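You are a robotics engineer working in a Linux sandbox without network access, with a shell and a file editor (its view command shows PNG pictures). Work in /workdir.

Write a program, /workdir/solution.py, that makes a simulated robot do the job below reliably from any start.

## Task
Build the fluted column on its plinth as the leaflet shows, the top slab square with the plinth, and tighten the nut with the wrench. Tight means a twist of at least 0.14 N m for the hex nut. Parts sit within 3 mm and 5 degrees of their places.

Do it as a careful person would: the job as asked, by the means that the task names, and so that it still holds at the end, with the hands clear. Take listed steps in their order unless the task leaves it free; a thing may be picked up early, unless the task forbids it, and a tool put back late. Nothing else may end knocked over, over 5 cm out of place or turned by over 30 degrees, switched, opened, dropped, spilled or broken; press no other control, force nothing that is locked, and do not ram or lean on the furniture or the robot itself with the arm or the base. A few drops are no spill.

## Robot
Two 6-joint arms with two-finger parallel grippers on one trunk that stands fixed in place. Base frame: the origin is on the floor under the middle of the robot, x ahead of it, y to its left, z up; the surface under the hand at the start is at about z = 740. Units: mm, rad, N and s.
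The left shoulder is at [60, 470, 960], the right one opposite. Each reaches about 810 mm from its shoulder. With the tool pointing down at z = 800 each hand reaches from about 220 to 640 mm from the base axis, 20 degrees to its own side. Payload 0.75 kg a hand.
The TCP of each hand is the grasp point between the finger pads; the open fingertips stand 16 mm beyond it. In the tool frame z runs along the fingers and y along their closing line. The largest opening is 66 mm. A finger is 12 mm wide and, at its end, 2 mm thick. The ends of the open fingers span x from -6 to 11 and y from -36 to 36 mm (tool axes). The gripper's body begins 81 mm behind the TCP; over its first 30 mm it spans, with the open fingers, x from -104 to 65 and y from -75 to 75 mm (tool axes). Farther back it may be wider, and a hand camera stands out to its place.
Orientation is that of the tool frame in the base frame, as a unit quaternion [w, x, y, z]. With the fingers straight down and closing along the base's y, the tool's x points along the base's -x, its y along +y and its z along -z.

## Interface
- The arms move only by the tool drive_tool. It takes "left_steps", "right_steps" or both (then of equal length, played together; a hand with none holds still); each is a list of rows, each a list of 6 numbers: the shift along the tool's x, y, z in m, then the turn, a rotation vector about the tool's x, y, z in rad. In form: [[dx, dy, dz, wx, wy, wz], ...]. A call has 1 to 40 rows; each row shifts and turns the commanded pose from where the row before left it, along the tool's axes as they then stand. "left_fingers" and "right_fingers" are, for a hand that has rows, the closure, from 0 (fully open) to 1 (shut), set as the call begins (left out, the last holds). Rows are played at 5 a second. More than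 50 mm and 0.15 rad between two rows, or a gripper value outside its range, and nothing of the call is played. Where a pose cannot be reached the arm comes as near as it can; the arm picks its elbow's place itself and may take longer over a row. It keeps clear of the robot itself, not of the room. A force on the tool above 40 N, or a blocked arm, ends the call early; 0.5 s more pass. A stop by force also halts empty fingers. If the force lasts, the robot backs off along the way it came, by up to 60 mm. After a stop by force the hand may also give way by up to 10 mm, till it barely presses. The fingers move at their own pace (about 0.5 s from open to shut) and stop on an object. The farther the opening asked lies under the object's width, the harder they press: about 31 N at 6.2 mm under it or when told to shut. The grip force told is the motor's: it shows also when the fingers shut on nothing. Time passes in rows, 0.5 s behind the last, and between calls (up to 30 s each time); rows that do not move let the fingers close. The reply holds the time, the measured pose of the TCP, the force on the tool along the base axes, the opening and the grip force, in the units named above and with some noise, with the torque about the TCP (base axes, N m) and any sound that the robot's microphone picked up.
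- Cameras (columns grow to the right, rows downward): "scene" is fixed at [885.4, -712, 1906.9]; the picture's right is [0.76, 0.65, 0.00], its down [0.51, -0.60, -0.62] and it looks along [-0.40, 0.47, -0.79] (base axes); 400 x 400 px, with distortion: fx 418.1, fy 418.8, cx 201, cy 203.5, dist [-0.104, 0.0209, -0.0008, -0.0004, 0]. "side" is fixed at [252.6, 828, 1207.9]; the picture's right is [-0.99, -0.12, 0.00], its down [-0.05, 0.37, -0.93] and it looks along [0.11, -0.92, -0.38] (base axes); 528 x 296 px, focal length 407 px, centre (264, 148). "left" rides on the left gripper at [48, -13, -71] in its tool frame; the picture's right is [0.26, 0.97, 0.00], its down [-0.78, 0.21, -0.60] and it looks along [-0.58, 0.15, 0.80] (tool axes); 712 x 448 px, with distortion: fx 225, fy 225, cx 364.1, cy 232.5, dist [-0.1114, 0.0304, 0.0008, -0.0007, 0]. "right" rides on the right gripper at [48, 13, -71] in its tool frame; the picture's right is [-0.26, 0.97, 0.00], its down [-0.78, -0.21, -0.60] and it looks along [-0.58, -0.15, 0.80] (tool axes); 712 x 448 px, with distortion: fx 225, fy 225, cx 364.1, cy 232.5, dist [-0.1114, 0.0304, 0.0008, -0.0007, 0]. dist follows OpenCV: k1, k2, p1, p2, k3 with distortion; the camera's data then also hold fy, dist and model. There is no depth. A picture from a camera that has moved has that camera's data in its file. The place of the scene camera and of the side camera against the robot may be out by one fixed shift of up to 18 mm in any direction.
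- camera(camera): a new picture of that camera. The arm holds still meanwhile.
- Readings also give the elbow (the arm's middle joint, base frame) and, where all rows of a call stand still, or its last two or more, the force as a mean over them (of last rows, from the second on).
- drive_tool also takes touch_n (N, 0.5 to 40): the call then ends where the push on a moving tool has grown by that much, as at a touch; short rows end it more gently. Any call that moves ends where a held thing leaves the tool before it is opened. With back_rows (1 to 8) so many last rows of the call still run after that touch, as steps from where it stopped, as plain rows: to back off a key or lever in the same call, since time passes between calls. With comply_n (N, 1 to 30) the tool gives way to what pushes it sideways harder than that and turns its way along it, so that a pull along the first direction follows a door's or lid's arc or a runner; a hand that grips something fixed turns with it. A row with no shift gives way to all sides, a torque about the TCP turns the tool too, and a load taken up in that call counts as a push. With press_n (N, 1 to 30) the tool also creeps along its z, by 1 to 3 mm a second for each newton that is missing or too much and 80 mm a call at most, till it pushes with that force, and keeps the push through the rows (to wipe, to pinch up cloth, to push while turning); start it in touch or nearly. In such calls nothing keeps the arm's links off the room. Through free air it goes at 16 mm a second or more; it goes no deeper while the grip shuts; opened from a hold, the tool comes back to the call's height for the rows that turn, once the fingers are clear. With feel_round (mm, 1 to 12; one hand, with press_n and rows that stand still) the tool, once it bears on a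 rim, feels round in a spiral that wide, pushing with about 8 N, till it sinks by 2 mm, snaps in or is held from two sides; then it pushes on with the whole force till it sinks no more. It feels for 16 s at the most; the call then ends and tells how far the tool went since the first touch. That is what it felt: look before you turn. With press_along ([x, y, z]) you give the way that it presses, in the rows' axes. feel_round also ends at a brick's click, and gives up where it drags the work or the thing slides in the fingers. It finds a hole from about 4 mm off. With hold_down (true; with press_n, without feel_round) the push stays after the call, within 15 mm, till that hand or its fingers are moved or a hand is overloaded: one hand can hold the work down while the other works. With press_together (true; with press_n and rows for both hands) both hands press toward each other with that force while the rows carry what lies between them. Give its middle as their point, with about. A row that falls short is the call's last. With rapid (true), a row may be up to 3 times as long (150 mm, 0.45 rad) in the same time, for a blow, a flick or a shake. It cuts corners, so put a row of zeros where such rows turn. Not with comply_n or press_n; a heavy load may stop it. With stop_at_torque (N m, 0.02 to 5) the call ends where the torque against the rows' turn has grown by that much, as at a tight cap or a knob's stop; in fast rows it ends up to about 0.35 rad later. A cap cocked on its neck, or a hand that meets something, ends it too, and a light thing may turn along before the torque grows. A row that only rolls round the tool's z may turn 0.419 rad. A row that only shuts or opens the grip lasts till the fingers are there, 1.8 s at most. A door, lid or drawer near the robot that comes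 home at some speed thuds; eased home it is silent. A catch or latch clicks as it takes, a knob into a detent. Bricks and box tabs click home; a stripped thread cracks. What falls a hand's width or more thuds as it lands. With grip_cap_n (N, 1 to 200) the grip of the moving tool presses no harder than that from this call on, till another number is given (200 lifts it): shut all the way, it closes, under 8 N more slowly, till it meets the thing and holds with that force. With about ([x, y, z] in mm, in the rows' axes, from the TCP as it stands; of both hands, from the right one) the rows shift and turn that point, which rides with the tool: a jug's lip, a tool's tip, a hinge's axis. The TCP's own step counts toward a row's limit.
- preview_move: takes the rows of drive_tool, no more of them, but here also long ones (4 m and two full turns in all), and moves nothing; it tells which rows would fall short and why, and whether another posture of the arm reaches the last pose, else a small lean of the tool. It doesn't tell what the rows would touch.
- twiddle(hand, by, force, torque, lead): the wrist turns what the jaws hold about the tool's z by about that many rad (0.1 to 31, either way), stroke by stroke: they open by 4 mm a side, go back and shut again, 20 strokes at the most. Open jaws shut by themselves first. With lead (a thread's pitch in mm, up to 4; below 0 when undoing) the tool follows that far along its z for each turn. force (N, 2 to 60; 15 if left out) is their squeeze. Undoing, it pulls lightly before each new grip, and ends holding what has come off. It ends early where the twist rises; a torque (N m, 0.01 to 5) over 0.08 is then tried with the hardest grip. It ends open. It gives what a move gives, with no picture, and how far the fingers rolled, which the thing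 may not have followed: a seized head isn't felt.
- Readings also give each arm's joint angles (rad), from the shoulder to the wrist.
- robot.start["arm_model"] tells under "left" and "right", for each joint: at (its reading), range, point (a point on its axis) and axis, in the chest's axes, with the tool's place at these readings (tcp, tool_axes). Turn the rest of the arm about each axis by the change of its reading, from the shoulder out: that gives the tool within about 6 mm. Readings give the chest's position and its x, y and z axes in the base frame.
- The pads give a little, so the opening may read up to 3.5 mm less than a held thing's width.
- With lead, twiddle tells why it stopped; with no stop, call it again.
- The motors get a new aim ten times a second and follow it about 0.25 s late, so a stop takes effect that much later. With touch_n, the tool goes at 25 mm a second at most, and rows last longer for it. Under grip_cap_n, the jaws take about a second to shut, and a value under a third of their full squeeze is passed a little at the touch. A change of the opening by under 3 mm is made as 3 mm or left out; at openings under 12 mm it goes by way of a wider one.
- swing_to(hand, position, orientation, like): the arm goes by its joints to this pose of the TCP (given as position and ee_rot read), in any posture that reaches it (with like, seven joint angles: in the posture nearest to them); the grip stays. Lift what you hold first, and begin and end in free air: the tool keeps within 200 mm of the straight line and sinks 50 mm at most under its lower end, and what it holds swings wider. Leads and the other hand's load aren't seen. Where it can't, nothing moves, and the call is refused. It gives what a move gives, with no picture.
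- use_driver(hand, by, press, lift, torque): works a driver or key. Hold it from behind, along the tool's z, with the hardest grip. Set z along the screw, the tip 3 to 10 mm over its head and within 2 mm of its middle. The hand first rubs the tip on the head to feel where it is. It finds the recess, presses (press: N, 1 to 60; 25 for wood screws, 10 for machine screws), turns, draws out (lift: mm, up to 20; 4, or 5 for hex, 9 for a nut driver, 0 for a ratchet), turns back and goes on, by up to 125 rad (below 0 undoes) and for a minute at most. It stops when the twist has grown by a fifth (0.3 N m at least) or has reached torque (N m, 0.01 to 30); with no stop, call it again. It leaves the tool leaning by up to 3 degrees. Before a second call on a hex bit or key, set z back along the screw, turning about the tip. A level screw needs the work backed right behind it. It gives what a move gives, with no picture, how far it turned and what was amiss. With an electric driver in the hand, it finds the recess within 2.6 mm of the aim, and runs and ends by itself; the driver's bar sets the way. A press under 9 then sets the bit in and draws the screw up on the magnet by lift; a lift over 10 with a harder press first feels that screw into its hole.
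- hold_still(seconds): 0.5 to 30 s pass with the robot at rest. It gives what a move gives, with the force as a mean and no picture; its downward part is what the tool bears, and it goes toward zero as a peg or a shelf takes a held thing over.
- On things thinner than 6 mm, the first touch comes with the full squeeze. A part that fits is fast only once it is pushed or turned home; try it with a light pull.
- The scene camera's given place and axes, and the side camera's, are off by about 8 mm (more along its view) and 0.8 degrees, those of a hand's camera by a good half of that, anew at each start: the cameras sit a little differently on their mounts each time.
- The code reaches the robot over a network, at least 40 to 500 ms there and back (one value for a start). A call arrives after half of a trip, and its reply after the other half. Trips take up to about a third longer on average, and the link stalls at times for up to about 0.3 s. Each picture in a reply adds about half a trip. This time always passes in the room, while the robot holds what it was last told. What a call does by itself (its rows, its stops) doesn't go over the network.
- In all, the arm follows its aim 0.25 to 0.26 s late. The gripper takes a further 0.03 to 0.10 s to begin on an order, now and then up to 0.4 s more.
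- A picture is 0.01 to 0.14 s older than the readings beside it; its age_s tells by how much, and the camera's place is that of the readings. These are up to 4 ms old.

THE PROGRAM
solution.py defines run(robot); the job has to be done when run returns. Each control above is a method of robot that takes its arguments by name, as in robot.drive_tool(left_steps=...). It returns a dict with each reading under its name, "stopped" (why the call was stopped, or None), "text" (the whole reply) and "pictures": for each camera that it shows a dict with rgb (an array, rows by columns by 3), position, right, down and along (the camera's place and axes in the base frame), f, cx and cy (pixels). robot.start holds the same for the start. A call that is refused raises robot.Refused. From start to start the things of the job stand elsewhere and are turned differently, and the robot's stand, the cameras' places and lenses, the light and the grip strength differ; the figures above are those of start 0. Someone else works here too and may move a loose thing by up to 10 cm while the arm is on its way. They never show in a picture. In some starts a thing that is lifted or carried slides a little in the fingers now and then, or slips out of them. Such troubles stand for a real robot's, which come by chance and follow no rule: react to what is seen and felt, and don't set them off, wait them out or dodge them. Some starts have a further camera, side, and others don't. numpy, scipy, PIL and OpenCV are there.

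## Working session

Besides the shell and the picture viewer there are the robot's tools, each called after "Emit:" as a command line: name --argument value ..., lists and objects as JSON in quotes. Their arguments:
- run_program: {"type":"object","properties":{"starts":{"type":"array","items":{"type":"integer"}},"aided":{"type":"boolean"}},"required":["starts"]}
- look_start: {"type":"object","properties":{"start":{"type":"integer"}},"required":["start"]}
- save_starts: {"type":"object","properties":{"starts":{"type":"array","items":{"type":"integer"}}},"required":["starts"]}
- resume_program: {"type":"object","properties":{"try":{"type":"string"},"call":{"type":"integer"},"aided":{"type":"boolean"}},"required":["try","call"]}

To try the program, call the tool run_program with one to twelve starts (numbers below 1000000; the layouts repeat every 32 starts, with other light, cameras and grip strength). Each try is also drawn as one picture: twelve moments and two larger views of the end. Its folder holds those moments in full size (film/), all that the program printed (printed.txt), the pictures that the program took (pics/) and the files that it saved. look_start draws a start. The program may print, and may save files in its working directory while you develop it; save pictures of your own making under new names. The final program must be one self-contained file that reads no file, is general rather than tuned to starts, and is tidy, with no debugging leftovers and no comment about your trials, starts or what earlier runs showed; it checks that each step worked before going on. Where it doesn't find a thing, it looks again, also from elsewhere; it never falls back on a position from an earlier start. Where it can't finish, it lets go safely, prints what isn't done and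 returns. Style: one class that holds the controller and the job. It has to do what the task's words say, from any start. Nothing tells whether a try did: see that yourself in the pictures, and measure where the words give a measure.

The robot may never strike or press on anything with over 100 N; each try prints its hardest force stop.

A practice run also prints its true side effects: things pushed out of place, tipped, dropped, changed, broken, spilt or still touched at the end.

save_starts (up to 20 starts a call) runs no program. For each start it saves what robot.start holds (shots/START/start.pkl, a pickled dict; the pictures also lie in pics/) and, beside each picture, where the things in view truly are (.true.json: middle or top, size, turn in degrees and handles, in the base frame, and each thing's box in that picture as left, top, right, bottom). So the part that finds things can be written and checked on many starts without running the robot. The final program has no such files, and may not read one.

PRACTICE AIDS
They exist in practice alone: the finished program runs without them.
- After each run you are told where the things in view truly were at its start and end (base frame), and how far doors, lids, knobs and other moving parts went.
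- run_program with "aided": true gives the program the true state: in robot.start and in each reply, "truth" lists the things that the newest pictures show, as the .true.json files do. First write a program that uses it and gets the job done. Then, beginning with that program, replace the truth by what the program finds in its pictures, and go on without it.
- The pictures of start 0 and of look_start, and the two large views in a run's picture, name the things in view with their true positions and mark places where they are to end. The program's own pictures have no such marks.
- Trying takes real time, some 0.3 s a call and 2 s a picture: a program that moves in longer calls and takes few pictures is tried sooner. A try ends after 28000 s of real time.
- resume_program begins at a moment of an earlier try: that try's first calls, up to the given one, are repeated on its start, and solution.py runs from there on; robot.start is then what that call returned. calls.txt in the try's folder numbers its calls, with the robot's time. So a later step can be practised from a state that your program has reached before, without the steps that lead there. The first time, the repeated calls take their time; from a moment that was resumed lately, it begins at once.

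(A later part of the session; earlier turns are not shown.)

```bash
cd /workdir && cat src/60_carry.py
```

```text
    # ------------------------------------------------------------ planning a carry

    def loose(self, kind=None):
        return [part for part in self.parts if (kind is None or part.kind is kind) and part.fitted is None]

    def column(self):
        return [part for part in self.parts if part.fitted is not None]

    def whim(self, kind):
        """Random extra costs for a kind's grasps, so that what went wrong is tried in another way."""
        return self.rng.uniform(0, min(self.setbacks, 3), len(kind.grasps)) + self.rng.uniform(0, min(self.setbacks, 3))

    def takes(self, part, ignoring=(), besides=()):
        """Stations for taking a part from where it lies; a ring that hangs on the tenons has to rise farther."""
        lift = LIFT * (2 if part.kind in TOP_RINGS and self.off_axis(part.pose) < 20 else 1)
        solids = self.standing([part, *ignoring], sunk=4) + moved(part.kind.solids, part.pose) + list(besides)
        return [Station(hand, part.kind, [shift(z=lift) @ pose, pose], solids, TAKE_PLAY, self.whim(part.kind))
                for hand in SIDE for pose in alike(part.kind, part.pose)]

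    def column_to_come(self, kind):
        """The solids of the column as it may stand by the time that a part of this kind is due."""
        return moved([SHAFT] + [CAPITAL] * (kind is not STAVE), self.plinth.pose)

    def hemmed_in_later(self, part):
        """Whether a part will be much harder to reach once the column stands."""
        own = np.array([hold.cost for hold in part.kind.grasps])
        now, later = (min(*[(costs + own).min() for costs in cheapest(self.takes(part, self.loose(), besides), len(own)).values()], 20)
                      for besides in ([], self.column_to_come(part.kind)))
        return later > max(now + 3.5, 8) and self.off_axis(part.pose) > 65

    def puts(self, part, ways, ignoring=()):
        """Stations for bringing a part along one of these ways, each a list of its poses and an extra cost."""
        solids, balls = self.standing([part, *ignoring], sunk=4), part.kind.balls
        loose = [s for other in self.loose() if other not in (part, *ignoring) for s in moved(other.kind.solids, other.pose)]
        return [Station(hand, part.kind, way, solids, PUT_PLAY, extra) for way, extra in ways for hand in SIDE
                if clearances(apply(way[1], balls[:, :3]), balls[:, 3], loose, 9).min() > 4]

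    def free_spots(self, part, stance, away):
        """Poses of a part in this stance on bare places, at least that far from the plinth, each with a cost for being cramped or near the edge."""
        mesh, spots, solids = part.kind.mesh, at_height(SPOTS, self.table), self.standing([part])[1:]
        stance = shift(*-apply(stance, mesh.middle)[:2]) @ stance
        radius = np.linalg.norm(apply(stance, mesh.points)[:, :2], axis=1).max()
        room = np.minimum(clearances(spots + 6 * UP, radius, solids, 90), 0.6 * clearances(spots + 120 * UP, radius, solids, 150))
        margin, height = self.survey.margin(spots), apply(stance, mesh.points)[:, 2].max()
        keep = (room > 22) & (np.linalg.norm(spots - self.plinth.pose[:3, 3], axis=1) > away) & (margin > radius + 20)
        return [(shift(*spot) @ rot_z(yaw) @ stance, cost) for spot, cost in zip(spots[keep], 60 / room[keep] + height / margin[keep])
                for yaw in deg(np.arange(0, 360 / part.kind.turns, 30))]

    def stops(self, part, stance, away, ignoring):
        """For each free spot its cost, and the stations for setting a part down there and for taking it up again."""
        kind = part.kind
        solids = self.standing([part, *ignoring], sunk=4) + self.column_to_come(kind)
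        return [(cramped, [Station(hand, kind, [shift(z=LIFT) @ pose] * 2 + [pose], solids + moved(kind.solids, rest), TAKE_PLAY)
                           for hand in SIDE for pose in alike(kind, rest)])
                for rest, cramped in self.free_spots(part, stance, away)]

    def staged(self, part, takes, puts=None, away=140, ignoring=(), stance=np.eye(4)):
        """The cheapest carry to a bare place, from which another grasp leads on to one of the puts."""
        own = np.array([hold.cost for hold in part.kind.grasps])
        ends = [cheapest(stations, len(own)) for stations in (takes, puts) if stations is not None]
        if not all(np.isfinite(list(end.values())).any() for end in ends):
            return None
        options = [(sum(min((stop.bound + end[stop.hand] + own).min() for stop in stops) for end in ends) + cramped, cramped, stops)
                   for cramped, stops in self.stops(part, stance, away, ignoring)]
        best = None
        for bound, cramped, stops in sorted(options, key=lambda option: option[0])[:60]:
            if bound + 0.7 >= (best.cost if best else np.inf):
                break
            legs = [best_carry(takes, stops, 60)] + ([best_carry(stops, puts, 60)] if puts else [])
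            if all(legs) and sum(leg.cost for leg in legs) + cramped < (best.cost if best else np.inf):
                best = legs[0]
                best.cost, best.staged = sum(leg.cost for leg in legs) + cramped, True
        return best

    def relaid(self, part, takes, ignoring):
        """The carry that lays a lying stave down again in such a way that it can be stood up from there."""
        upright = [stop for cramped, stops in self.stops(part, np.eye(4), 140, ignoring)[::7] for stop in stops]
        return self.staged(part, takes, upright, 140, ignoring, levelled(STAVE.mesh, part.pose, 0))

    def route(self, part, ways, ignoring=(), regrip=1.5):
        """The next carry that gets a part onto one of these ways, or nearer to that; None if there is none.

        Without ways, the part is to go to a bare place."""
        takes = self.takes(part, ignoring)
        puts = self.puts(part, ways, ignoring) if ways else None
        direct = best_carry(takes, puts or [])
        if puts == [] or (direct and direct.cost < AWKWARD + regrip):
            return direct
        staged = self.staged(part, takes, puts, 140 if ways else 240, ignoring)
        if not direct and part.kind is STAVE and part.pose[2, 2] < 0.7 and (not staged or staged.cost > 3 * AWKWARD + regrip):
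            return self.relaid(part, takes, ignoring) or staged
        return staged if staged and (not direct or staged.cost + regrip < direct.cost) else direct

    def burdens(self, part):
        """The loose parts that lie on this one."""
        raised = [s for z in range(6, 25, 4) for s in moved(part.kind.solids, shift(z=z) @ part.pose)]
        return [other for other in self.loose()
                if other is not part and clearances(apply(other.pose, other.kind.balls[:, :3]), 0.0, raised, 3).min() < 2.5
                and apply(other.pose, other.kind.mesh.middle)[2] > apply(part.pose, part.kind.mesh.middle)[2] - 3]

    def in_the_way(self, part, ways):
        """The loose parts that have to go before this one can be carried; none if that would not help."""
        ends = np.array([part.pose[:3, 3]] + [way[-1][:3, 3] for way, _ in ways[:1]])
        near = sorted((other for other in self.loose() if other is not part),
                      key=lambda other: np.linalg.norm(ends - other.pose[:3, 3] - other.kind.height / 2 * UP, axis=1).min() - other.kind.height)[:5]
        groups = itertools.chain(*(itertools.combinations(near, count) for count in (1, 2)), [near])
        if self.route(part, ways, near, regrip=np.inf):
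            return next((group for group in groups if self.route(part, ways, group, regrip=np.inf)), near)
        return []

    # ------------------------------------------------------------ carrying

    def sight(self, view):
        """How far the column so far seems moved in this picture, by what is left of the arm's errors."""
        column = [(part.kind.mesh, part.pose) for part in self.column()]
        others = [(part.kind.mesh, view.tools[hand] @ part.in_hand) for hand, part in self.held.items() if part]
        others += [(part.kind.mesh, part.pose) for part in self.loose() if part.in_hand is None]
        pivot = self.on_plinth(np.clip(view.eye[2] - TABLE - 100, 0, ROD_TOP))
        fit = fit_pose(joined(column, pivot), pivot, [view], [1.5, 1.5, 1.0, 0.002, 0.002, 0.003], (7, 4, 2.5), others)
        return fit.pose @ inv(pivot) if fit.score > 0.3 and fit.count > 40 else np.eye(4)

    def check(self, part, views, slack, depth):
        """Fits a part's pose to close pictures, which have to show it within about so many mm across and in height."""
        mesh = part.kind.mesh
        across = np.linalg.norm(((mesh.points - mesh.middle) @ part.pose[:2, :3].T), axis=1).max()
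        fit = fit_on_level(mesh, part.pose, views, slack, depth, 0.001 if is_level(part.pose) else 1.5 / mesh.radius,
                           0.02 + 0.6 * slack / across, (10, 5, 3), self.blockers([part]))
        if fit.score < SEEN:
            raise Trouble(f"the {part.kind.name} is not where it was expected")
        part.pose = fit.pose @ (rot_z(heading(inv(fit.pose) @ part.pose)) if part.kind.turns == ROUND else np.eye(4))
        return fit

    def take(self, part, carry):
        """Picks the part up, after two close looks at it."""
        hand, hold = carry.hand, carry.grasp
        self.park(OTHER[hand])
        self.fingers(hand, hold.width + 2 * carry.play)
        part.pose = carry.start
        self.travel(hand, inverse(hand, part.pose @ hold.tool @ shift(z=-BACK_OFF)))
        views = [self.picture(hand)]
        self.check(part, views, 2.0, 0.7)
        self.slide(hand, part.pose @ hold.tool @ shift(z=-18), rest=2)
        views.append(self.picture(hand))
        self.check(part, views, 1.2, 1.5)
        T = part.pose @ hold.tool
        self.slide(hand, T, speed=4, rest=1)
        self.settle(hand, T, shift(*TIP), [1.2, 0.9, 0.9, 1.5, 2, 1.5], tries=4, learn=False)
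        self.fingers(hand, 0, rest=2)
        if not (hold.width - 4.5 if carry.lift > 10 else 4) < self.width(hand) < hold.width + 4:
            raise Trouble(f"the {part.kind.name} is not between the fingers")
        part.in_hand = inv(self.tool(hand)) @ part.pose
        part.in_hand[1, 3] -= apply(part.in_hand @ hold.tool, TIP)[1]
        part.fitted, self.held[hand] = None, part
        if part.kind is SPANNER and self.spanner_home is None:
            self.spanner_home = part.pose
        self.withdraw(hand, shift(z=carry.lift) @ self.tool(hand))

    def gauge(self, hand, within=0.8):
        """Finds how the load sits in the fingers; the other hand looks too if it has slid and the own camera leaves doubt."""
        part, views = self.held[hand], [self.picture(hand)]
        mesh, expected, others = part.kind.mesh, part.in_hand, self.blockers()
        pivot = inv(expected) @ shift(*TIP)
        loosely = spread_about(pivot, [1.5, 0.7, 2.0, 0.06, 0.06, 0.06])
        slid = [expected @ pivot @ twist_pose(step * sign) @ inv(pivot) for step in np.diag([0, 0, 5, 0.15, 0.15, 0.15])[2:] for sign in (-1, 1)]
        firm = fit_pose(mesh, expected, views, spread_about(pivot, [0.6, 0.5, 0.6, 0.025, 0.004, 0.025]), (8, 4, 3), others, carrier=hand)
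        fit = best_fit(mesh, [expected] + slid, views, loosely, others, hand)
        fit = firm if firm.score > 0.45 and firm.support > 0.93 * fit.support else fit
        part.in_hand = fit.pose
        self.local = self.sight(views[0])
        for attempt in range(2):
            if fit is firm or (fit.score > 0.45 and fit.doubt[:2].max() < within):
                break
            view = self.look_at(OTHER[hand], apply(self.tool(hand) @ fit.pose, mesh.middle * 0.5), 130 + mesh.radius / 2,
                                unlike=[view.eye for view in views])
            if view:
                view.move(self.local @ inv(self.sight(view)))
                views.append(view)
                fit = best_fit(mesh, [fit.pose, expected] + slid, views, loosely, others, hand)
                part.in_hand = fit.pose
        if fit.score < 0.3:
            part.in_hand = expected
            raise Trouble(f"the {part.kind.name} is not to be seen in the hand")
        if part.kind.turns == ROUND:
            part.in_hand = part.in_hand @ rot_z(heading(inv(part.in_hand) @ expected))
        return fit

    def guide(self, hand, poses, allowed, speed=5.0, tries=10, touching=False):
        """Brings the load straight through these poses; returns what is still amiss at the last, in its own axes."""
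        part = self.held[hand]
        way = [self.local @ pose @ inv(part.in_hand) for pose in poses]
        self.slide(hand, *way, speed=speed, rest=1, learn=not touching)
        return self.settle(hand, way[-1], part.in_hand, allowed, tries, learn=not touching)

    def load_pose(self, hand):
        return inv(self.local) @ self.tool(hand) @ self.held[hand].in_hand

    def convey(self, hand, way):
        """Takes the load to the second pose of its way and finds how it sits in the hand."""
        tool = inv(self.held[hand].in_hand)
        self.travel(hand, inverse(hand, way[0] @ tool))
        if gap(*way[:2])[0] > 1:
            self.slide(hand, way[1] @ tool, speed=14, rest=2)
        self.gauge(hand)

    def release(self, hand, resting, play=PUT_PLAY + 1):
        part = self.held[hand]
        part.pose, part.in_hand, self.held[hand] = resting, None, None
        self.trail[hand] = [self.tool(hand) @ shift(z=-BACK_OFF)]
        self.fingers(hand, self.width(hand) + 2 * play, rest=3)
        self.withdraw(hand, rest=2)

    def let_go(self, hand, resting, mishaps=()):
        """Opens the fingers a little, backs them off the load, and finds where it has come to rest: as meant, or near a mishap."""
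        part, released = self.held[hand], self.load_pose(hand)
        self.release(hand, resting)
        view = self.picture(hand)
        view.move(inv(self.sight(view)))
        starts = [between(resting, released, share) for share in np.linspace(0, 1, int(gap(resting, released)[0] / 6) + 2)]
        fit = best_fit(part.kind.mesh, starts + list(mishaps), [view], [1.2, 1.2, 1.5, 0.02, 0.02, 0.04], self.blockers([part]))
        if fit.score < SEEN:
            raise Trouble(f"the {part.kind.name} did not stay where it was put")
        part.pose = fit.pose

    def lower(self, hand, resting):
        self.local = np.eye(4)
        self.guide(hand, [shift(z=6) @ resting], [3, 3, 1.5, 0.5, 0.5, 3], tries=5)
        self.guide(hand, [resting], [3, 3, 1.2, 0.8, 0.8, 3], speed=2, tries=0, touching=True)
        self.let_go(hand, resting)

    def set_down(self, hand, way):
        self.convey(hand, way)
        self.lower(hand, way[-1])

    def unload(self, hand):
        """Sets the load down in the grasp that it has: the spanner where it was first found, else on a bare place if there is one."""
        part = self.held[hand]
        as_held = Record(grasps=[Record(tool=inv(part.in_hand), width=self.width(hand))])
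        places = self.free_spots(part, np.eye(4), 140) + self.free_spots(part, levelled(part.kind.mesh, part.pose, 0), 140)
        solids = self.standing(sunk=4)
        stations = [Station(hand, as_held, [shift(z=LIFT) @ pose] * 2 + [pose], solids, PUT_PLAY, extra)
                    for pose, extra in places + [(self.spanner_home, -20) if part.kind is SPANNER else (part.pose, 20)]]
        for station in sorted(stations, key=lambda station: station.bound[0])[:80]:
            if np.isfinite(station.bound[0]) and np.isfinite(station.cost(0)):
                self.travel(hand, inverse(hand, station.way[0] @ inv(part.in_hand)))
                with suppress(Trouble):
                    self.gauge(hand)
                return self.lower(hand, station.way[-1])
        raise Trouble(f"there is no place to set the {part.kind.name} down")

    def set_aside(self, group):
        """Carries one of these parts to a bare place; False if none of them can be carried."""
        for part in group:
            carry = None if self.burdens(part) else self.route(part, [])
            if carry:
                self.take(part, carry)
                self.set_down(carry.hand, carry.way)
                return True
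        return False

    def drags(self, part, pose):
        """Straight ways, as shifts, that take a part from this pose to where there is more room, each with a cost."""
        balls, mesh, drags = part.kind.balls, part.kind.mesh, []
        lowest = apply(pose, mesh.points)[:, 2].min()
        around = [s for s in self.standing([part]) if s.pose[2, 3] + np.abs(s.pose[2, :3]) @ s.half > lowest + 3.5]
        for step, length in itertools.product(at_height(circle(1, 16), 0), (25, 50, 90)):
            way = [shift(*step * length * share) for share in np.linspace(0, 1, 6)]
            room = np.array([clearances(apply(T @ pose, balls[:, :3]), balls[:, 3], around, 60).min() for T in way])
            middle = apply(way[-1] @ pose, mesh.middle)
            if room.min() > min(room[0], 5) - 0.5 and room[-1] > 12 and self.survey.margin(middle) > mesh.radius:
                far = min(np.linalg.norm((middle - shoulder)[:2]) for shoulder in SHOULDER.values())
                drags.append((way, 60 / room[-1] + 300 / max(clearances(middle + 120 * UP, 0.0, around, 110), 1) + length / 50
                              + max(far - 550, 0) / 15 + max(-room[0] - 2, 0)))
        return drags

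    def tug_clear(self, part):
        """Drags a part that is hemmed in, by whatever of it the fingers can reach, to where there is more room."""
        solids, options = self.standing([part], sunk=4), []
        for pose, holds, hand in itertools.product(alike(part.kind, part.pose), getattr(part.kind, "tugs", []), SIDE):
            takes = [Station(hand, holds, [shift(z=2) @ pose, pose], solids, 3.0, self.whim(holds))]
            if np.isfinite(cheapest(takes, len(holds.grasps))[hand]).any():
                puts = [Station(hand, holds, [T @ pose for T in way], solids, 3.0, cost) for way, cost in self.drags(part, pose @ holds.swing)]
                options += [(carry, holds.swing) for carry in [best_carry(takes, puts)] if carry]
        if not options:
            raise Trouble(f"there is no way to carry the {part.kind.name}")
        carry, swing = min(options, key=lambda option: option[0].cost)
        self.take(part, carry)
        self.local = np.eye(4)
        self.slide(carry.hand, shift(*(carry.way[-1] - carry.start)[:3, 3]) @ self.tool(carry.hand), speed=5, learn=False)
        resting, tip = shift(z=-carry.lift) @ self.load_pose(carry.hand) @ swing, shift(*apply(self.tool(carry.hand), TIP))
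        self.let_go(carry.hand, resting, [tip @ rot_z(turn) @ inv(tip) @ resting for turn in deg([-50, -37, -25, -12, 12, 25, 37, 50])])

    def bring(self, part, ways):
        """Fetches a part onto one of these ways, or else to a bare place; clears the way or changes the grasp where need be."""
        regrip = 1.5
        for attempt in range(7):
            if part.kind is NUT:
                self.inspect_nut(part)
            burdens = self.burdens(part)
            carry = None if burdens else self.route(part, ways, regrip=regrip)
            if not carry:
                if not self.set_aside(burdens or self.in_the_way(part, ways)):
                    self.tug_clear(burdens[0] if burdens else part)
                continue
            self.take(part, carry)
            if not carry.staged:
                self.convey(carry.hand, carry.way)
                return carry
            self.set_down(carry.hand, carry.way)
            if not ways:
                return carry
            regrip += 5
        raise Trouble(f"the {part.kind.name} could not be fetched")
```

```bash
cd /workdir && cat src/70_job.py src/80_run.py
```

```text
    # ------------------------------------------------------------ the steps of the job

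    def on_plinth(self, z):
        return self.plinth.pose @ shift(z=z)

    def off_axis(self, pose):
        return np.linalg.norm((pose[:3, 3] - self.plinth.pose[:3, 3])[:2])

    def seats(self, kind):
        """The empty places in the column for parts of this kind."""
        place = SEATS[kind.name][0]
        if kind is not STAVE:
            return alike(kind, self.plinth.pose @ place)
        slots = [self.plinth.pose @ rot_z(k * np.pi / 4) @ place for k in range(8)]
        return [slot for slot in slots if all(gap(part.fitted, slot)[0] > 8 for part in self.column())]

    def note_if_seated(self, part):
        """Counts a part as fitted if it was seen in a place of its kind; the nut may be anywhere down the thread."""
        for seat in self.seats(part.kind):
            if part.kind is NUT:
                seat = seat @ shift(z=np.clip(part.pose[2, 3] - seat[2, 3], STRAP_TOP - ROD_TOP + 4.7, 0))
            off = inv(seat) @ part.pose
            if (np.abs([*off[:3, 3], *np.degrees([np.arccos(min(off[2, 2], 1)), heading(off)])]) < SEATS[part.kind.name][1]).all():
                part.fitted, part.pose = seat, seat @ rot_z(heading(off) * (part.kind is not STAVE))
                return

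    def askew(self, kind):
        """The poses in which a top ring may hang on the tenons, caught on one of them."""
        room = (TENON_TOP - SEATS[kind.name][0][2, 3]) / (2 * kind.inner) if kind in TOP_RINGS else 0
        return [self.on_plinth(TENON_TOP) @ rot_z(way) @ shift(0.5 - kind.inner, 0, -1.85 * kind.inner * np.sin(tilt)) @ rot_y(-tilt) @ shift(kind.inner)
                for way in deg(np.arange(0, 360, 30)) for tilt in (0.62 * room, room) if room]

    def seat(self, hand, seat):
        """Lets the load go over its place and looks whether it has come to rest there."""
        part = self.held[hand]
        self.let_go(hand, seat, self.askew(part.kind))
        self.note_if_seated(part)

    def fit_base_ring(self):
        part = self.loose(BASE_RING)[0]
        heights = (32, 32, 7, 3) if self.off_axis(part.pose) < 25 else (205, 32, 110, 7, 3)
        carry = self.bring(part, [([seat @ shift(z=z) for z in heights], 0) for seat in self.seats(BASE_RING)])
        hand, seat = carry.hand, carry.way[-1] @ shift(z=-3)
        self.guide(hand, [seat @ shift(z=9)], [1.5, 1.5, 1.5, 1, 1, 5], tries=2)
        self.gauge(hand)
        self.guide(hand, [seat @ shift(z=6.5)], [0.4, 0.4, 1.0, 0.7, 0.7, 5], speed=2)
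        drop = max(STEP_TOP - PLINTH_TOP + 0.3 - self.fingertip_level(hand), 1)
        self.guide(hand, [seat @ shift(z=drop)], [0.6, 0.6, 1.2, 1.5, 1.5, 5], speed=2, tries=3, touching=True)
        self.seat(hand, seat)

    def fingertip_level(self, hand):
        """The height of the fingertips' lower corner in the load's own axes."""
        return apply(inv(self.held[hand].in_hand), TIP + [[TIP_HALF, 0, 0], [-TIP_HALF, 0, 0]])[:, 2].min()

    def fit_stave(self):
        """Stands the next stave in a slot: of all pairings of staves with slots, a pair that is easy now."""
        for part in self.loose():
            if part.kind is not STAVE and self.setbacks < 2 and self.hemmed_in_later(part):
                self.bring(part, [])
        staves, slots = self.loose(STAVE), self.seats(STAVE)
        astray = [part for part in staves if self.off_axis(part.pose) < 65]
        if astray:
            staves, slots = astray[:1], [min(slots, key=lambda slot: gap(slot, astray[0].pose)[0])]
        ways = [[([slot @ shift(22, 0, 34)] * 2 + [slot @ shift(-0.8, 0, 22), slot @ shift(-0.7, 0, drop)], extra)
                 for drop, extra in ((3, 0), (10, 1))] for slot in slots]
        puts = [self.puts(staves[0], way, ignoring=staves) for way in ways]
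        ideal = np.array([carry_costs(self.takes(part, ignoring=staves), puts) for part in staves])
        puts = [self.puts(Part(STAVE, None), way) for way in ways]
        present = np.array([carry_costs(self.takes(part), puts) for part in staves])
        urgent = np.array([self.hemmed_in_later(part) for part in staves])[:, None]
        i, j = min(zip(*linear_sum_assignment(ideal + 0.3 * present)), key=lambda pair: (present - 0.5 * ideal - 12 * urgent)[pair])
        carry = self.bring(staves[i], ways[j])
        hand, way = carry.hand, carry.way
        self.guide(hand, [way[2] @ shift(6)], [2, 1.0, 1.5, 0.6, 0.8, 2], tries=3)
        self.guide(hand, [way[2]], [0.7, 0.7, 1.4, 0.4, 0.5, 1.2], speed=3, tries=6, touching=True)
        self.guide(hand, [way[3]], [1.5, 0.8, 1.8, 0.5, 0.6, 1.5], speed=3, tries=4, touching=True)
        self.seat(hand, slots[j])

    def fit_top_ring(self, kind):
        """Slips a ring over the tenons like a lid, the side away from the fingers first, and lets it slide home."""
        stages = [dipped(kind, *stage) for stage in (STRAIGHT if kind is SLAB else ROLLING)]
        above = shift(z=4 - apply(stages[0], kind.mesh.points)[:, 2].min()) @ stages[0]
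        rise = shift(z=TENON_TOP - SEATS[kind.name][0][2, 3])
        carry = self.bring(self.loose(kind)[0], [([seat @ rise @ step for step in [shift(z=20) @ above, above, *stages, shift(z=1.5)]], 0)
                                                 for seat in self.seats(kind)[::max(kind.turns // 8, 1)]])
        hand, top = carry.hand, carry.way[-1] @ shift(z=-1.5)
        home = shift(0.6 if kind is SLAB else 3, 0, -6.3) @ rot_y(-deg(3))
        for attempt in range(4):
            self.guide(hand, [top @ stages[0]], [1.2, 0.6, 1.2, 0.7, 1, 2], speed=2.5, tries=5, touching=True)
            self.guide(hand, [top @ step for step in stages[1:] + [home]], [1.2, 1.5, 1.0, 1.5, 1.5, 2], speed=1.5, tries=2, touching=True)
            self.gauge(hand)
            rim = apply(inv(top) @ self.load_pose(hand), at_height(circle(kind.inner), 0))
            if rim[:, 2].max() < -2.0:
                return self.seat(hand, top @ inv(rise))
            self.guide(hand, [top @ shift(z=6) @ stages[-1], top @ above], [3, 3, 3, 2, 2, 3], speed=3, tries=0)
            self.gauge(hand)
        raise Trouble(f"the {kind.name} does not go over the tenons")

    def thread_on(self, hand, top, depth):
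        """Lowers the load's hole over the rod's tip by so much; top is its pose on the tip."""
        for attempt in range(5):
            aside = shift(*self.rng.normal(0, 0.4 * min(attempt, 2), 2))
            self.guide(hand, [top @ aside @ shift(z=2.5)], [0.4, 0.4, 0.9, 0.8, 0.8, 2], speed=4)
            self.guide(hand, [top @ aside @ shift(z=-depth)], [1, 1, 1, 1, 1, 2], speed=1.5, tries=0, touching=True)
            self.gauge(hand)
            if (inv(top) @ self.load_pose(hand))[2, 3] < -depth / 2:
                return
            self.guide(hand, [top @ shift(z=6)], [2, 2, 2, 2, 2, 3], speed=3, tries=0)
            self.gauge(hand)
        raise Trouble(f"the {self.held[hand].kind.name} does not go onto the rod")

    def fit_strap(self):
        part = self.loose(STRAP)[0]
        heights = (26, 26, 8, 1) if self.off_axis(part.pose) < 8 else (32, 23, 8, 1)
        carry = self.bring(part, [([seat @ shift(z=z) for z in heights], 0) for seat in self.seats(STRAP)])
        seat = carry.way[-1] @ shift(z=-1)
        self.thread_on(carry.hand, seat @ shift(z=ROD_TOP - SLAB_TOP), 5.5)
        self.guide(carry.hand, [seat @ shift(z=1.5)], [1.5, 1.5, 1.2, 1.5, 1.5, 0.8], speed=2.5, tries=4, touching=True)
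        self.seat(carry.hand, seat)

    def start_nut(self):
        """Sets the nut on the rod's thread and gives it its first turn."""
        part, tops = self.loose(NUT)[0], [self.on_plinth(ROD_TOP) @ rot_z(yaw) for yaw in deg(np.arange(0, 360, 15))]
        ways = [([top @ shift(z=20), top @ shift(z=7)] + [top @ shift(z=-4) @ rot_z(-a) for a in deg(np.arange(0, sweep + 1, 30))], extra)
                for top in tops for sweep, extra in ((120, 0), (60, 1.5))]
        carry = self.bring(part, ways)
        hand, sweep = carry.hand, deg(30) * (len(carry.way) - 3)
        self.thread_on(hand, carry.way[2] @ shift(z=4), 4.7)
        seat = carry.way[2] @ shift(z=-0.7)
        with suppress(Trouble):
            self.swivel(hand, self.local @ seat, inv(part.in_hand), 0, -sweep, PITCH * sweep / (2 * np.pi))
        self.seat(hand, seat @ rot_z(-sweep))

    def nut_on_rod(self):
        return next(part for part in self.column() if part.kind is NUT)

    def spot_nut(self, nut, view):
        """Finds the nut's height and turn on the rod; returns how far (rad) it is turned from where it was thought."""
        self.local = self.sight(view)
        view.move(inv(self.local))
        fit = best_fit(NUT.mesh, [nut.pose @ rot_z(a) for a in deg([0, 20, -20])], [view], [0.7, 0.7, 1.5, 0.03, 0.03, 0.2],
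                       self.blockers([nut]))
        if fit.score < 0.3:
            raise Trouble("the nut is not to be seen on the rod")
        off = wrap(heading(inv(nut.pose) @ fit.pose), np.pi / 3)
        nut.pose = self.on_plinth(fit.pose[2, 3] - self.plinth.pose[2, 3]) @ rot_z(heading(inv(self.plinth.pose) @ nut.pose) + off)
        nut.fitted = nut.pose
        return off

    def plan_strokes(self, nut):
        """The hand and grasp, the nut's pose at the start of a stroke, and the widest sweep that is easy."""
        solids, best = self.standing([nut], sunk=4), None
        for sweep, hand, pose in itertools.product(deg([180, 120, 60]), SIDE, alike(NUT, nut.pose)):
            station = Station(hand, NUT, [pose @ rot_z(-a) for a in np.linspace(sweep + 0.05, -0.15, 9)], solids, 8, self.whim(NUT))
            for k in np.argsort(station.bound):
                rest = NUT.grasps[k].cost + 10 / sweep
                if station.bound[k] + rest < (best.cost if best else np.inf) and np.isfinite(station.cost(k)):
                    best = Record(cost=station.bound[k] + rest, hand=hand, grasp=NUT.grasps[k], start=pose, sweep=sweep)
        if not best:
            raise Trouble("no hand can turn the nut")
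        return best

    def spin(self, hand, axis, hold, start, stop):
        """Grips the nut lightly, turns it from one angle toward the other and lets go; returns the angle reached."""
        T = axis @ rot_z(start) @ hold
        self.slide(hand, T, speed=3, rest=1, learn=False)
        self.settle(hand, T, shift(*TIP), [1.5, 1.2, 1.1, 2, 2, 3], tries=2, learn=False)
        self.fingers(hand, 0, rest=2, grip_cap_n=LIGHT_GRIP)
        try:
            self.swivel(hand, axis, hold, start, stop, PITCH * (start - stop) / (2 * np.pi))
        except Trouble:
            stop = (start + stop) / 2 + heading(rot_z(-(start + stop) / 2) @ inv(axis) @ self.tool(hand) @ inv(hold))
        self.fingers(hand, NUT_CLEAR, grip_cap_n=200)
        return stop

    def run_nut_down(self):
        """Spins the nut down to the strap.  The last strokes are odd twelfths of a turn, so its flats show if it stays behind."""
        nut = self.nut_on_rod()
        plan, twelfth = self.plan_strokes(nut), deg(30)
        hand, tool = plan.hand, plan.grasp.tool
        nut.pose = plan.start
        self.park(OTHER[hand])
        self.fingers(hand, NUT_CLEAR)
        self.travel(hand, inverse(hand, nut.pose @ shift(z=16) @ tool))
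        self.slide(hand, nut.pose @ shift(z=4) @ tool, rest=2)
        self.spot_nut(nut, self.picture(hand))
        heights, stalls = [], 0
        while stalls < 2:
            heights.append(nut.pose[2, 3] - self.plinth.pose[2, 3] - STRAP_TOP)
            left = np.median(heights[-3:])
            if len(heights) > 100 or (len(heights) > 16 and left > 1.5 and np.median(heights[-16:-13]) - left < 0.8):
                raise Trouble("the nut does not run down")
            level = shift(z=nut.pose[2, 3] - plan.start[2, 3]) @ plan.start
            start = wrap(heading(inv(level) @ nut.pose) + twelfth / 2, 2 * twelfth) - twelfth / 2
            count = max(round((start + plan.sweep) / twelfth - 0.3), 1)
            if left < 0.6 + plan.sweep / 4:
                count = 3 if count >= 3 and not stalls else 1
            stop = self.spin(hand, self.local @ level, shift(z=-np.clip(left - 1.2, -0.4, 2)) @ tool, start, start - count * twelfth)
            level = level @ shift(z=PITCH * (stop - start) / (2 * np.pi))
            anew = wrap(stop + twelfth / 2, 2 * twelfth) - twelfth / 2
            self.swivel(hand, self.local @ level @ shift(z=2.5), tool, stop, anew, -1.0, deg(7.8), rest=2)
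            self.trail[hand] = [shift(z=25) @ self.tool(hand)]
            nut.pose = level @ rot_z(anew)
            behind = self.spot_nut(nut, self.picture(hand))
            stalls = stalls + 1 if abs(behind) > deg(11) and left < 1.5 else 0
        self.withdraw(hand)
        self.snug, self.turned = True, 0.0

    def twist_felt(self, hand):
        """The clockwise twist (N m) on the load, from the last joint's torque and from how far that joint trails."""
        axis, trailing = self.tool(hand)[:3, 2], SIDE[hand] * (self.read_joints(hand) - self.command[hand])[5]
        return ((ROLL_STIFFNESS * trailing - axis @ self.reply[hand + "_wrist_torque"]) / 2 - ROLL_FRICTION) / abs(axis[2])

    def pull_spanner(self, hand, axis, start, stop):
        """Turns the spanner in small steps from one angle toward the other, until the nut is tight; returns the angle reached."""
        tool, twists, step = inv(self.held[hand].in_hand), [0.0], deg(5)
        while start - step > stop - 0.01 and not self.tight:
            self.swivel(hand, self.local @ axis, tool, start, start - step, step=step / 2.5, rest=2)
            start -= step
            twists.append(self.twist_felt(hand))
            self.turned += step * (twists[-1] > 0.03)
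            self.tight = min(twists[-2:]) > (TIGHT if self.turned > TIGHT_TURN else 1.7 * TIGHT)
        return start

    def tighten(self):
        """Sets the spanner on the nut's flats and turns it, stroke by stroke, until the twist is felt."""
        nut, part, beside, flats = self.nut_on_rod(), self.loose(SPANNER)[0], shift(-22, 0, 6), deg(31.5)
        jaws = [(nut.pose @ rot_z(flats + k * deg(15)), k % 4 / 4) for k in range(24)]
        carry = self.bring(part, [([jaw @ shift(z=20) @ beside, jaw @ beside]
                                   + [jaw @ rot_z(-a) @ shift(x) for a in np.linspace(0, sweep, 4) for x in (-20, 0)], lost + narrow)
                                  for jaw, lost in jaws for sweep, narrow in ((deg(105), 0), (deg(75), 1.5))])
        hand, first = carry.hand, carry.way[3]
        last, angle = heading(inv(first) @ carry.way[-1]), 0.0
        for stroke in range(8):
            start = -((heading(inv(nut.pose) @ first) - flats + 0.01) % deg(60)) + 0.01
            if abs(start - angle) > 0.02:
                self.swivel(hand, self.local @ first, beside @ inv(part.in_hand), angle, start, rest=2)
                self.gauge(hand)
            self.guide(hand, [first @ rot_z(start) @ shift(-16)], [1.5, 0.5, 0.7, 1, 0.7, 0.8], speed=2.5, tries=7)
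            self.guide(hand, [first @ rot_z(start)], [1.2, 1.2, 1.2, 1, 1, 1], speed=2, tries=1, touching=True)
            try:
                self.pull_spanner(hand, first, start, last)
            finally:
                angle = heading(inv(first) @ self.load_pose(hand)) + deg(4.7)
                jaw, tool = self.local @ first @ rot_z(angle), inv(part.in_hand)
                nut.pose = nut.fitted = first @ rot_z(angle - deg(30))
                self.withdraw(hand, jaw @ tool, jaw @ shift(-20) @ tool, jaw @ beside @ tool, speed=3)
            if self.tight:
                self.withdraw(hand, shift(z=20) @ self.tool(hand))
                return self.unload(hand)
        raise Trouble("the nut does not come tight")

    def return_spanner(self):
        carry = self.bring(self.loose(SPANNER)[0], [([shift(z=LIFT) @ self.spanner_home] * 2 + [self.spanner_home], 0)])
        self.lower(carry.hand, self.spanner_home)

    # ------------------------------------------------------------ the job as a whole

    def spanner_is_home(self):
        if self.spanner_home is None:
            return True
        return any(part.in_hand is None and np.less(gap(part.pose, self.spanner_home), (25, 0.2)).all() for part in self.loose(SPANNER))

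    def steps_left(self):
        """What is still to do, in the leaflet's order: in words, the kind of thing that it takes, and how."""
        methods = {BASE_RING.name: self.fit_base_ring, STAVE.name: self.fit_stave, STRAP.name: self.fit_strap, NUT.name: self.start_nut}
        steps = [(f"fit the {kind.name}", kind, methods.get(kind.name, functools.partial(self.fit_top_ring, kind)))
                 for kind in LEAFLET_ORDER[1:] for count in range(self.missing(kind) + len(self.loose(kind)))]
        steps += [("run the nut down", NUT, self.run_nut_down)] * (not self.snug)
        steps += [("tighten the nut", SPANNER, self.tighten)] * (not self.tight)
        return steps + [("put the spanner back", SPANNER, self.return_spanner)] * (not self.spanner_is_home())

    def free_hand(self, hand):
        """After a step went wrong: backs the hand out, sets down what it still holds, and parks it."""
        load = self.held[hand]
        if load:
            self.reply = self.robot.hold_still(seconds=1.0)
            if self.width(hand) < 4:
                load.pose, load.in_hand, self.held[hand] = self.tool(hand) @ load.in_hand, None, None
                self.parts.remove(load)
                self.lost.append(load)
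        elif self.width(hand) >= 4 and self.reply[hand + "_finger_force"] > 2:
            self.fingers(hand, self.width(hand) + 12, rest=3, grip_cap_n=200)
        with suppress(Trouble):
            self.withdraw(hand)
        if self.held[hand]:
            with suppress(Trouble):
                self.unload(hand)
        self.park(hand)
        if self.held[hand]:
            raise Trouble(f"the {load.kind.name} could not be set down")
        self.fingers(hand, OPEN, grip_cap_n=200)

    def free_hands(self):
        for hand in sorted(SIDE, key=lambda hand: self.tool(hand)[2, 3]):
            self.free_hand(hand)

    def advance(self):
        """Does the next step, looking over the table first if anything is in doubt."""
        if not self.calibrated:
            self.take_stock(self.calibrate())
        elif self.in_doubt:
            self.free_hands()
            self.take_stock(self.tour(scatter=1.0))
        self.in_doubt, before = False, self.steps_left()
        if not before:
            return
        words, kind, step = before[0]
        if not self.loose(kind) and step != self.run_nut_down:
            raise Trouble(f"no {kind.name} is to be seen")
        step()
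        if [words for words, _, _ in self.steps_left()] == [words for words, _, _ in before]:
            self.setbacks += 1
            print(f"Could not {words} this time.")
        else:
            self.setbacks = 0

    def build(self):
        for attempt in range(MOST_STEPS):
            if not (self.steps_left() or self.in_doubt) or self.setbacks > MOST_SETBACKS:
                break
            try:
                self.advance()
            except Trouble as trouble:
                self.setbacks, self.in_doubt = self.setbacks + 1, True
                print(f"Looking again, because {trouble}.")
        for attempt in range(3):
            with suppress(Trouble):
                self.free_hands()
                break
        left = dict.fromkeys(words for words, _, _ in self.steps_left())
        print("Not done: " + ", ".join(left) + "." if left else "The column is built and its nut is tight.")


def run(robot):
    ColumnBuilder(robot).build()
```

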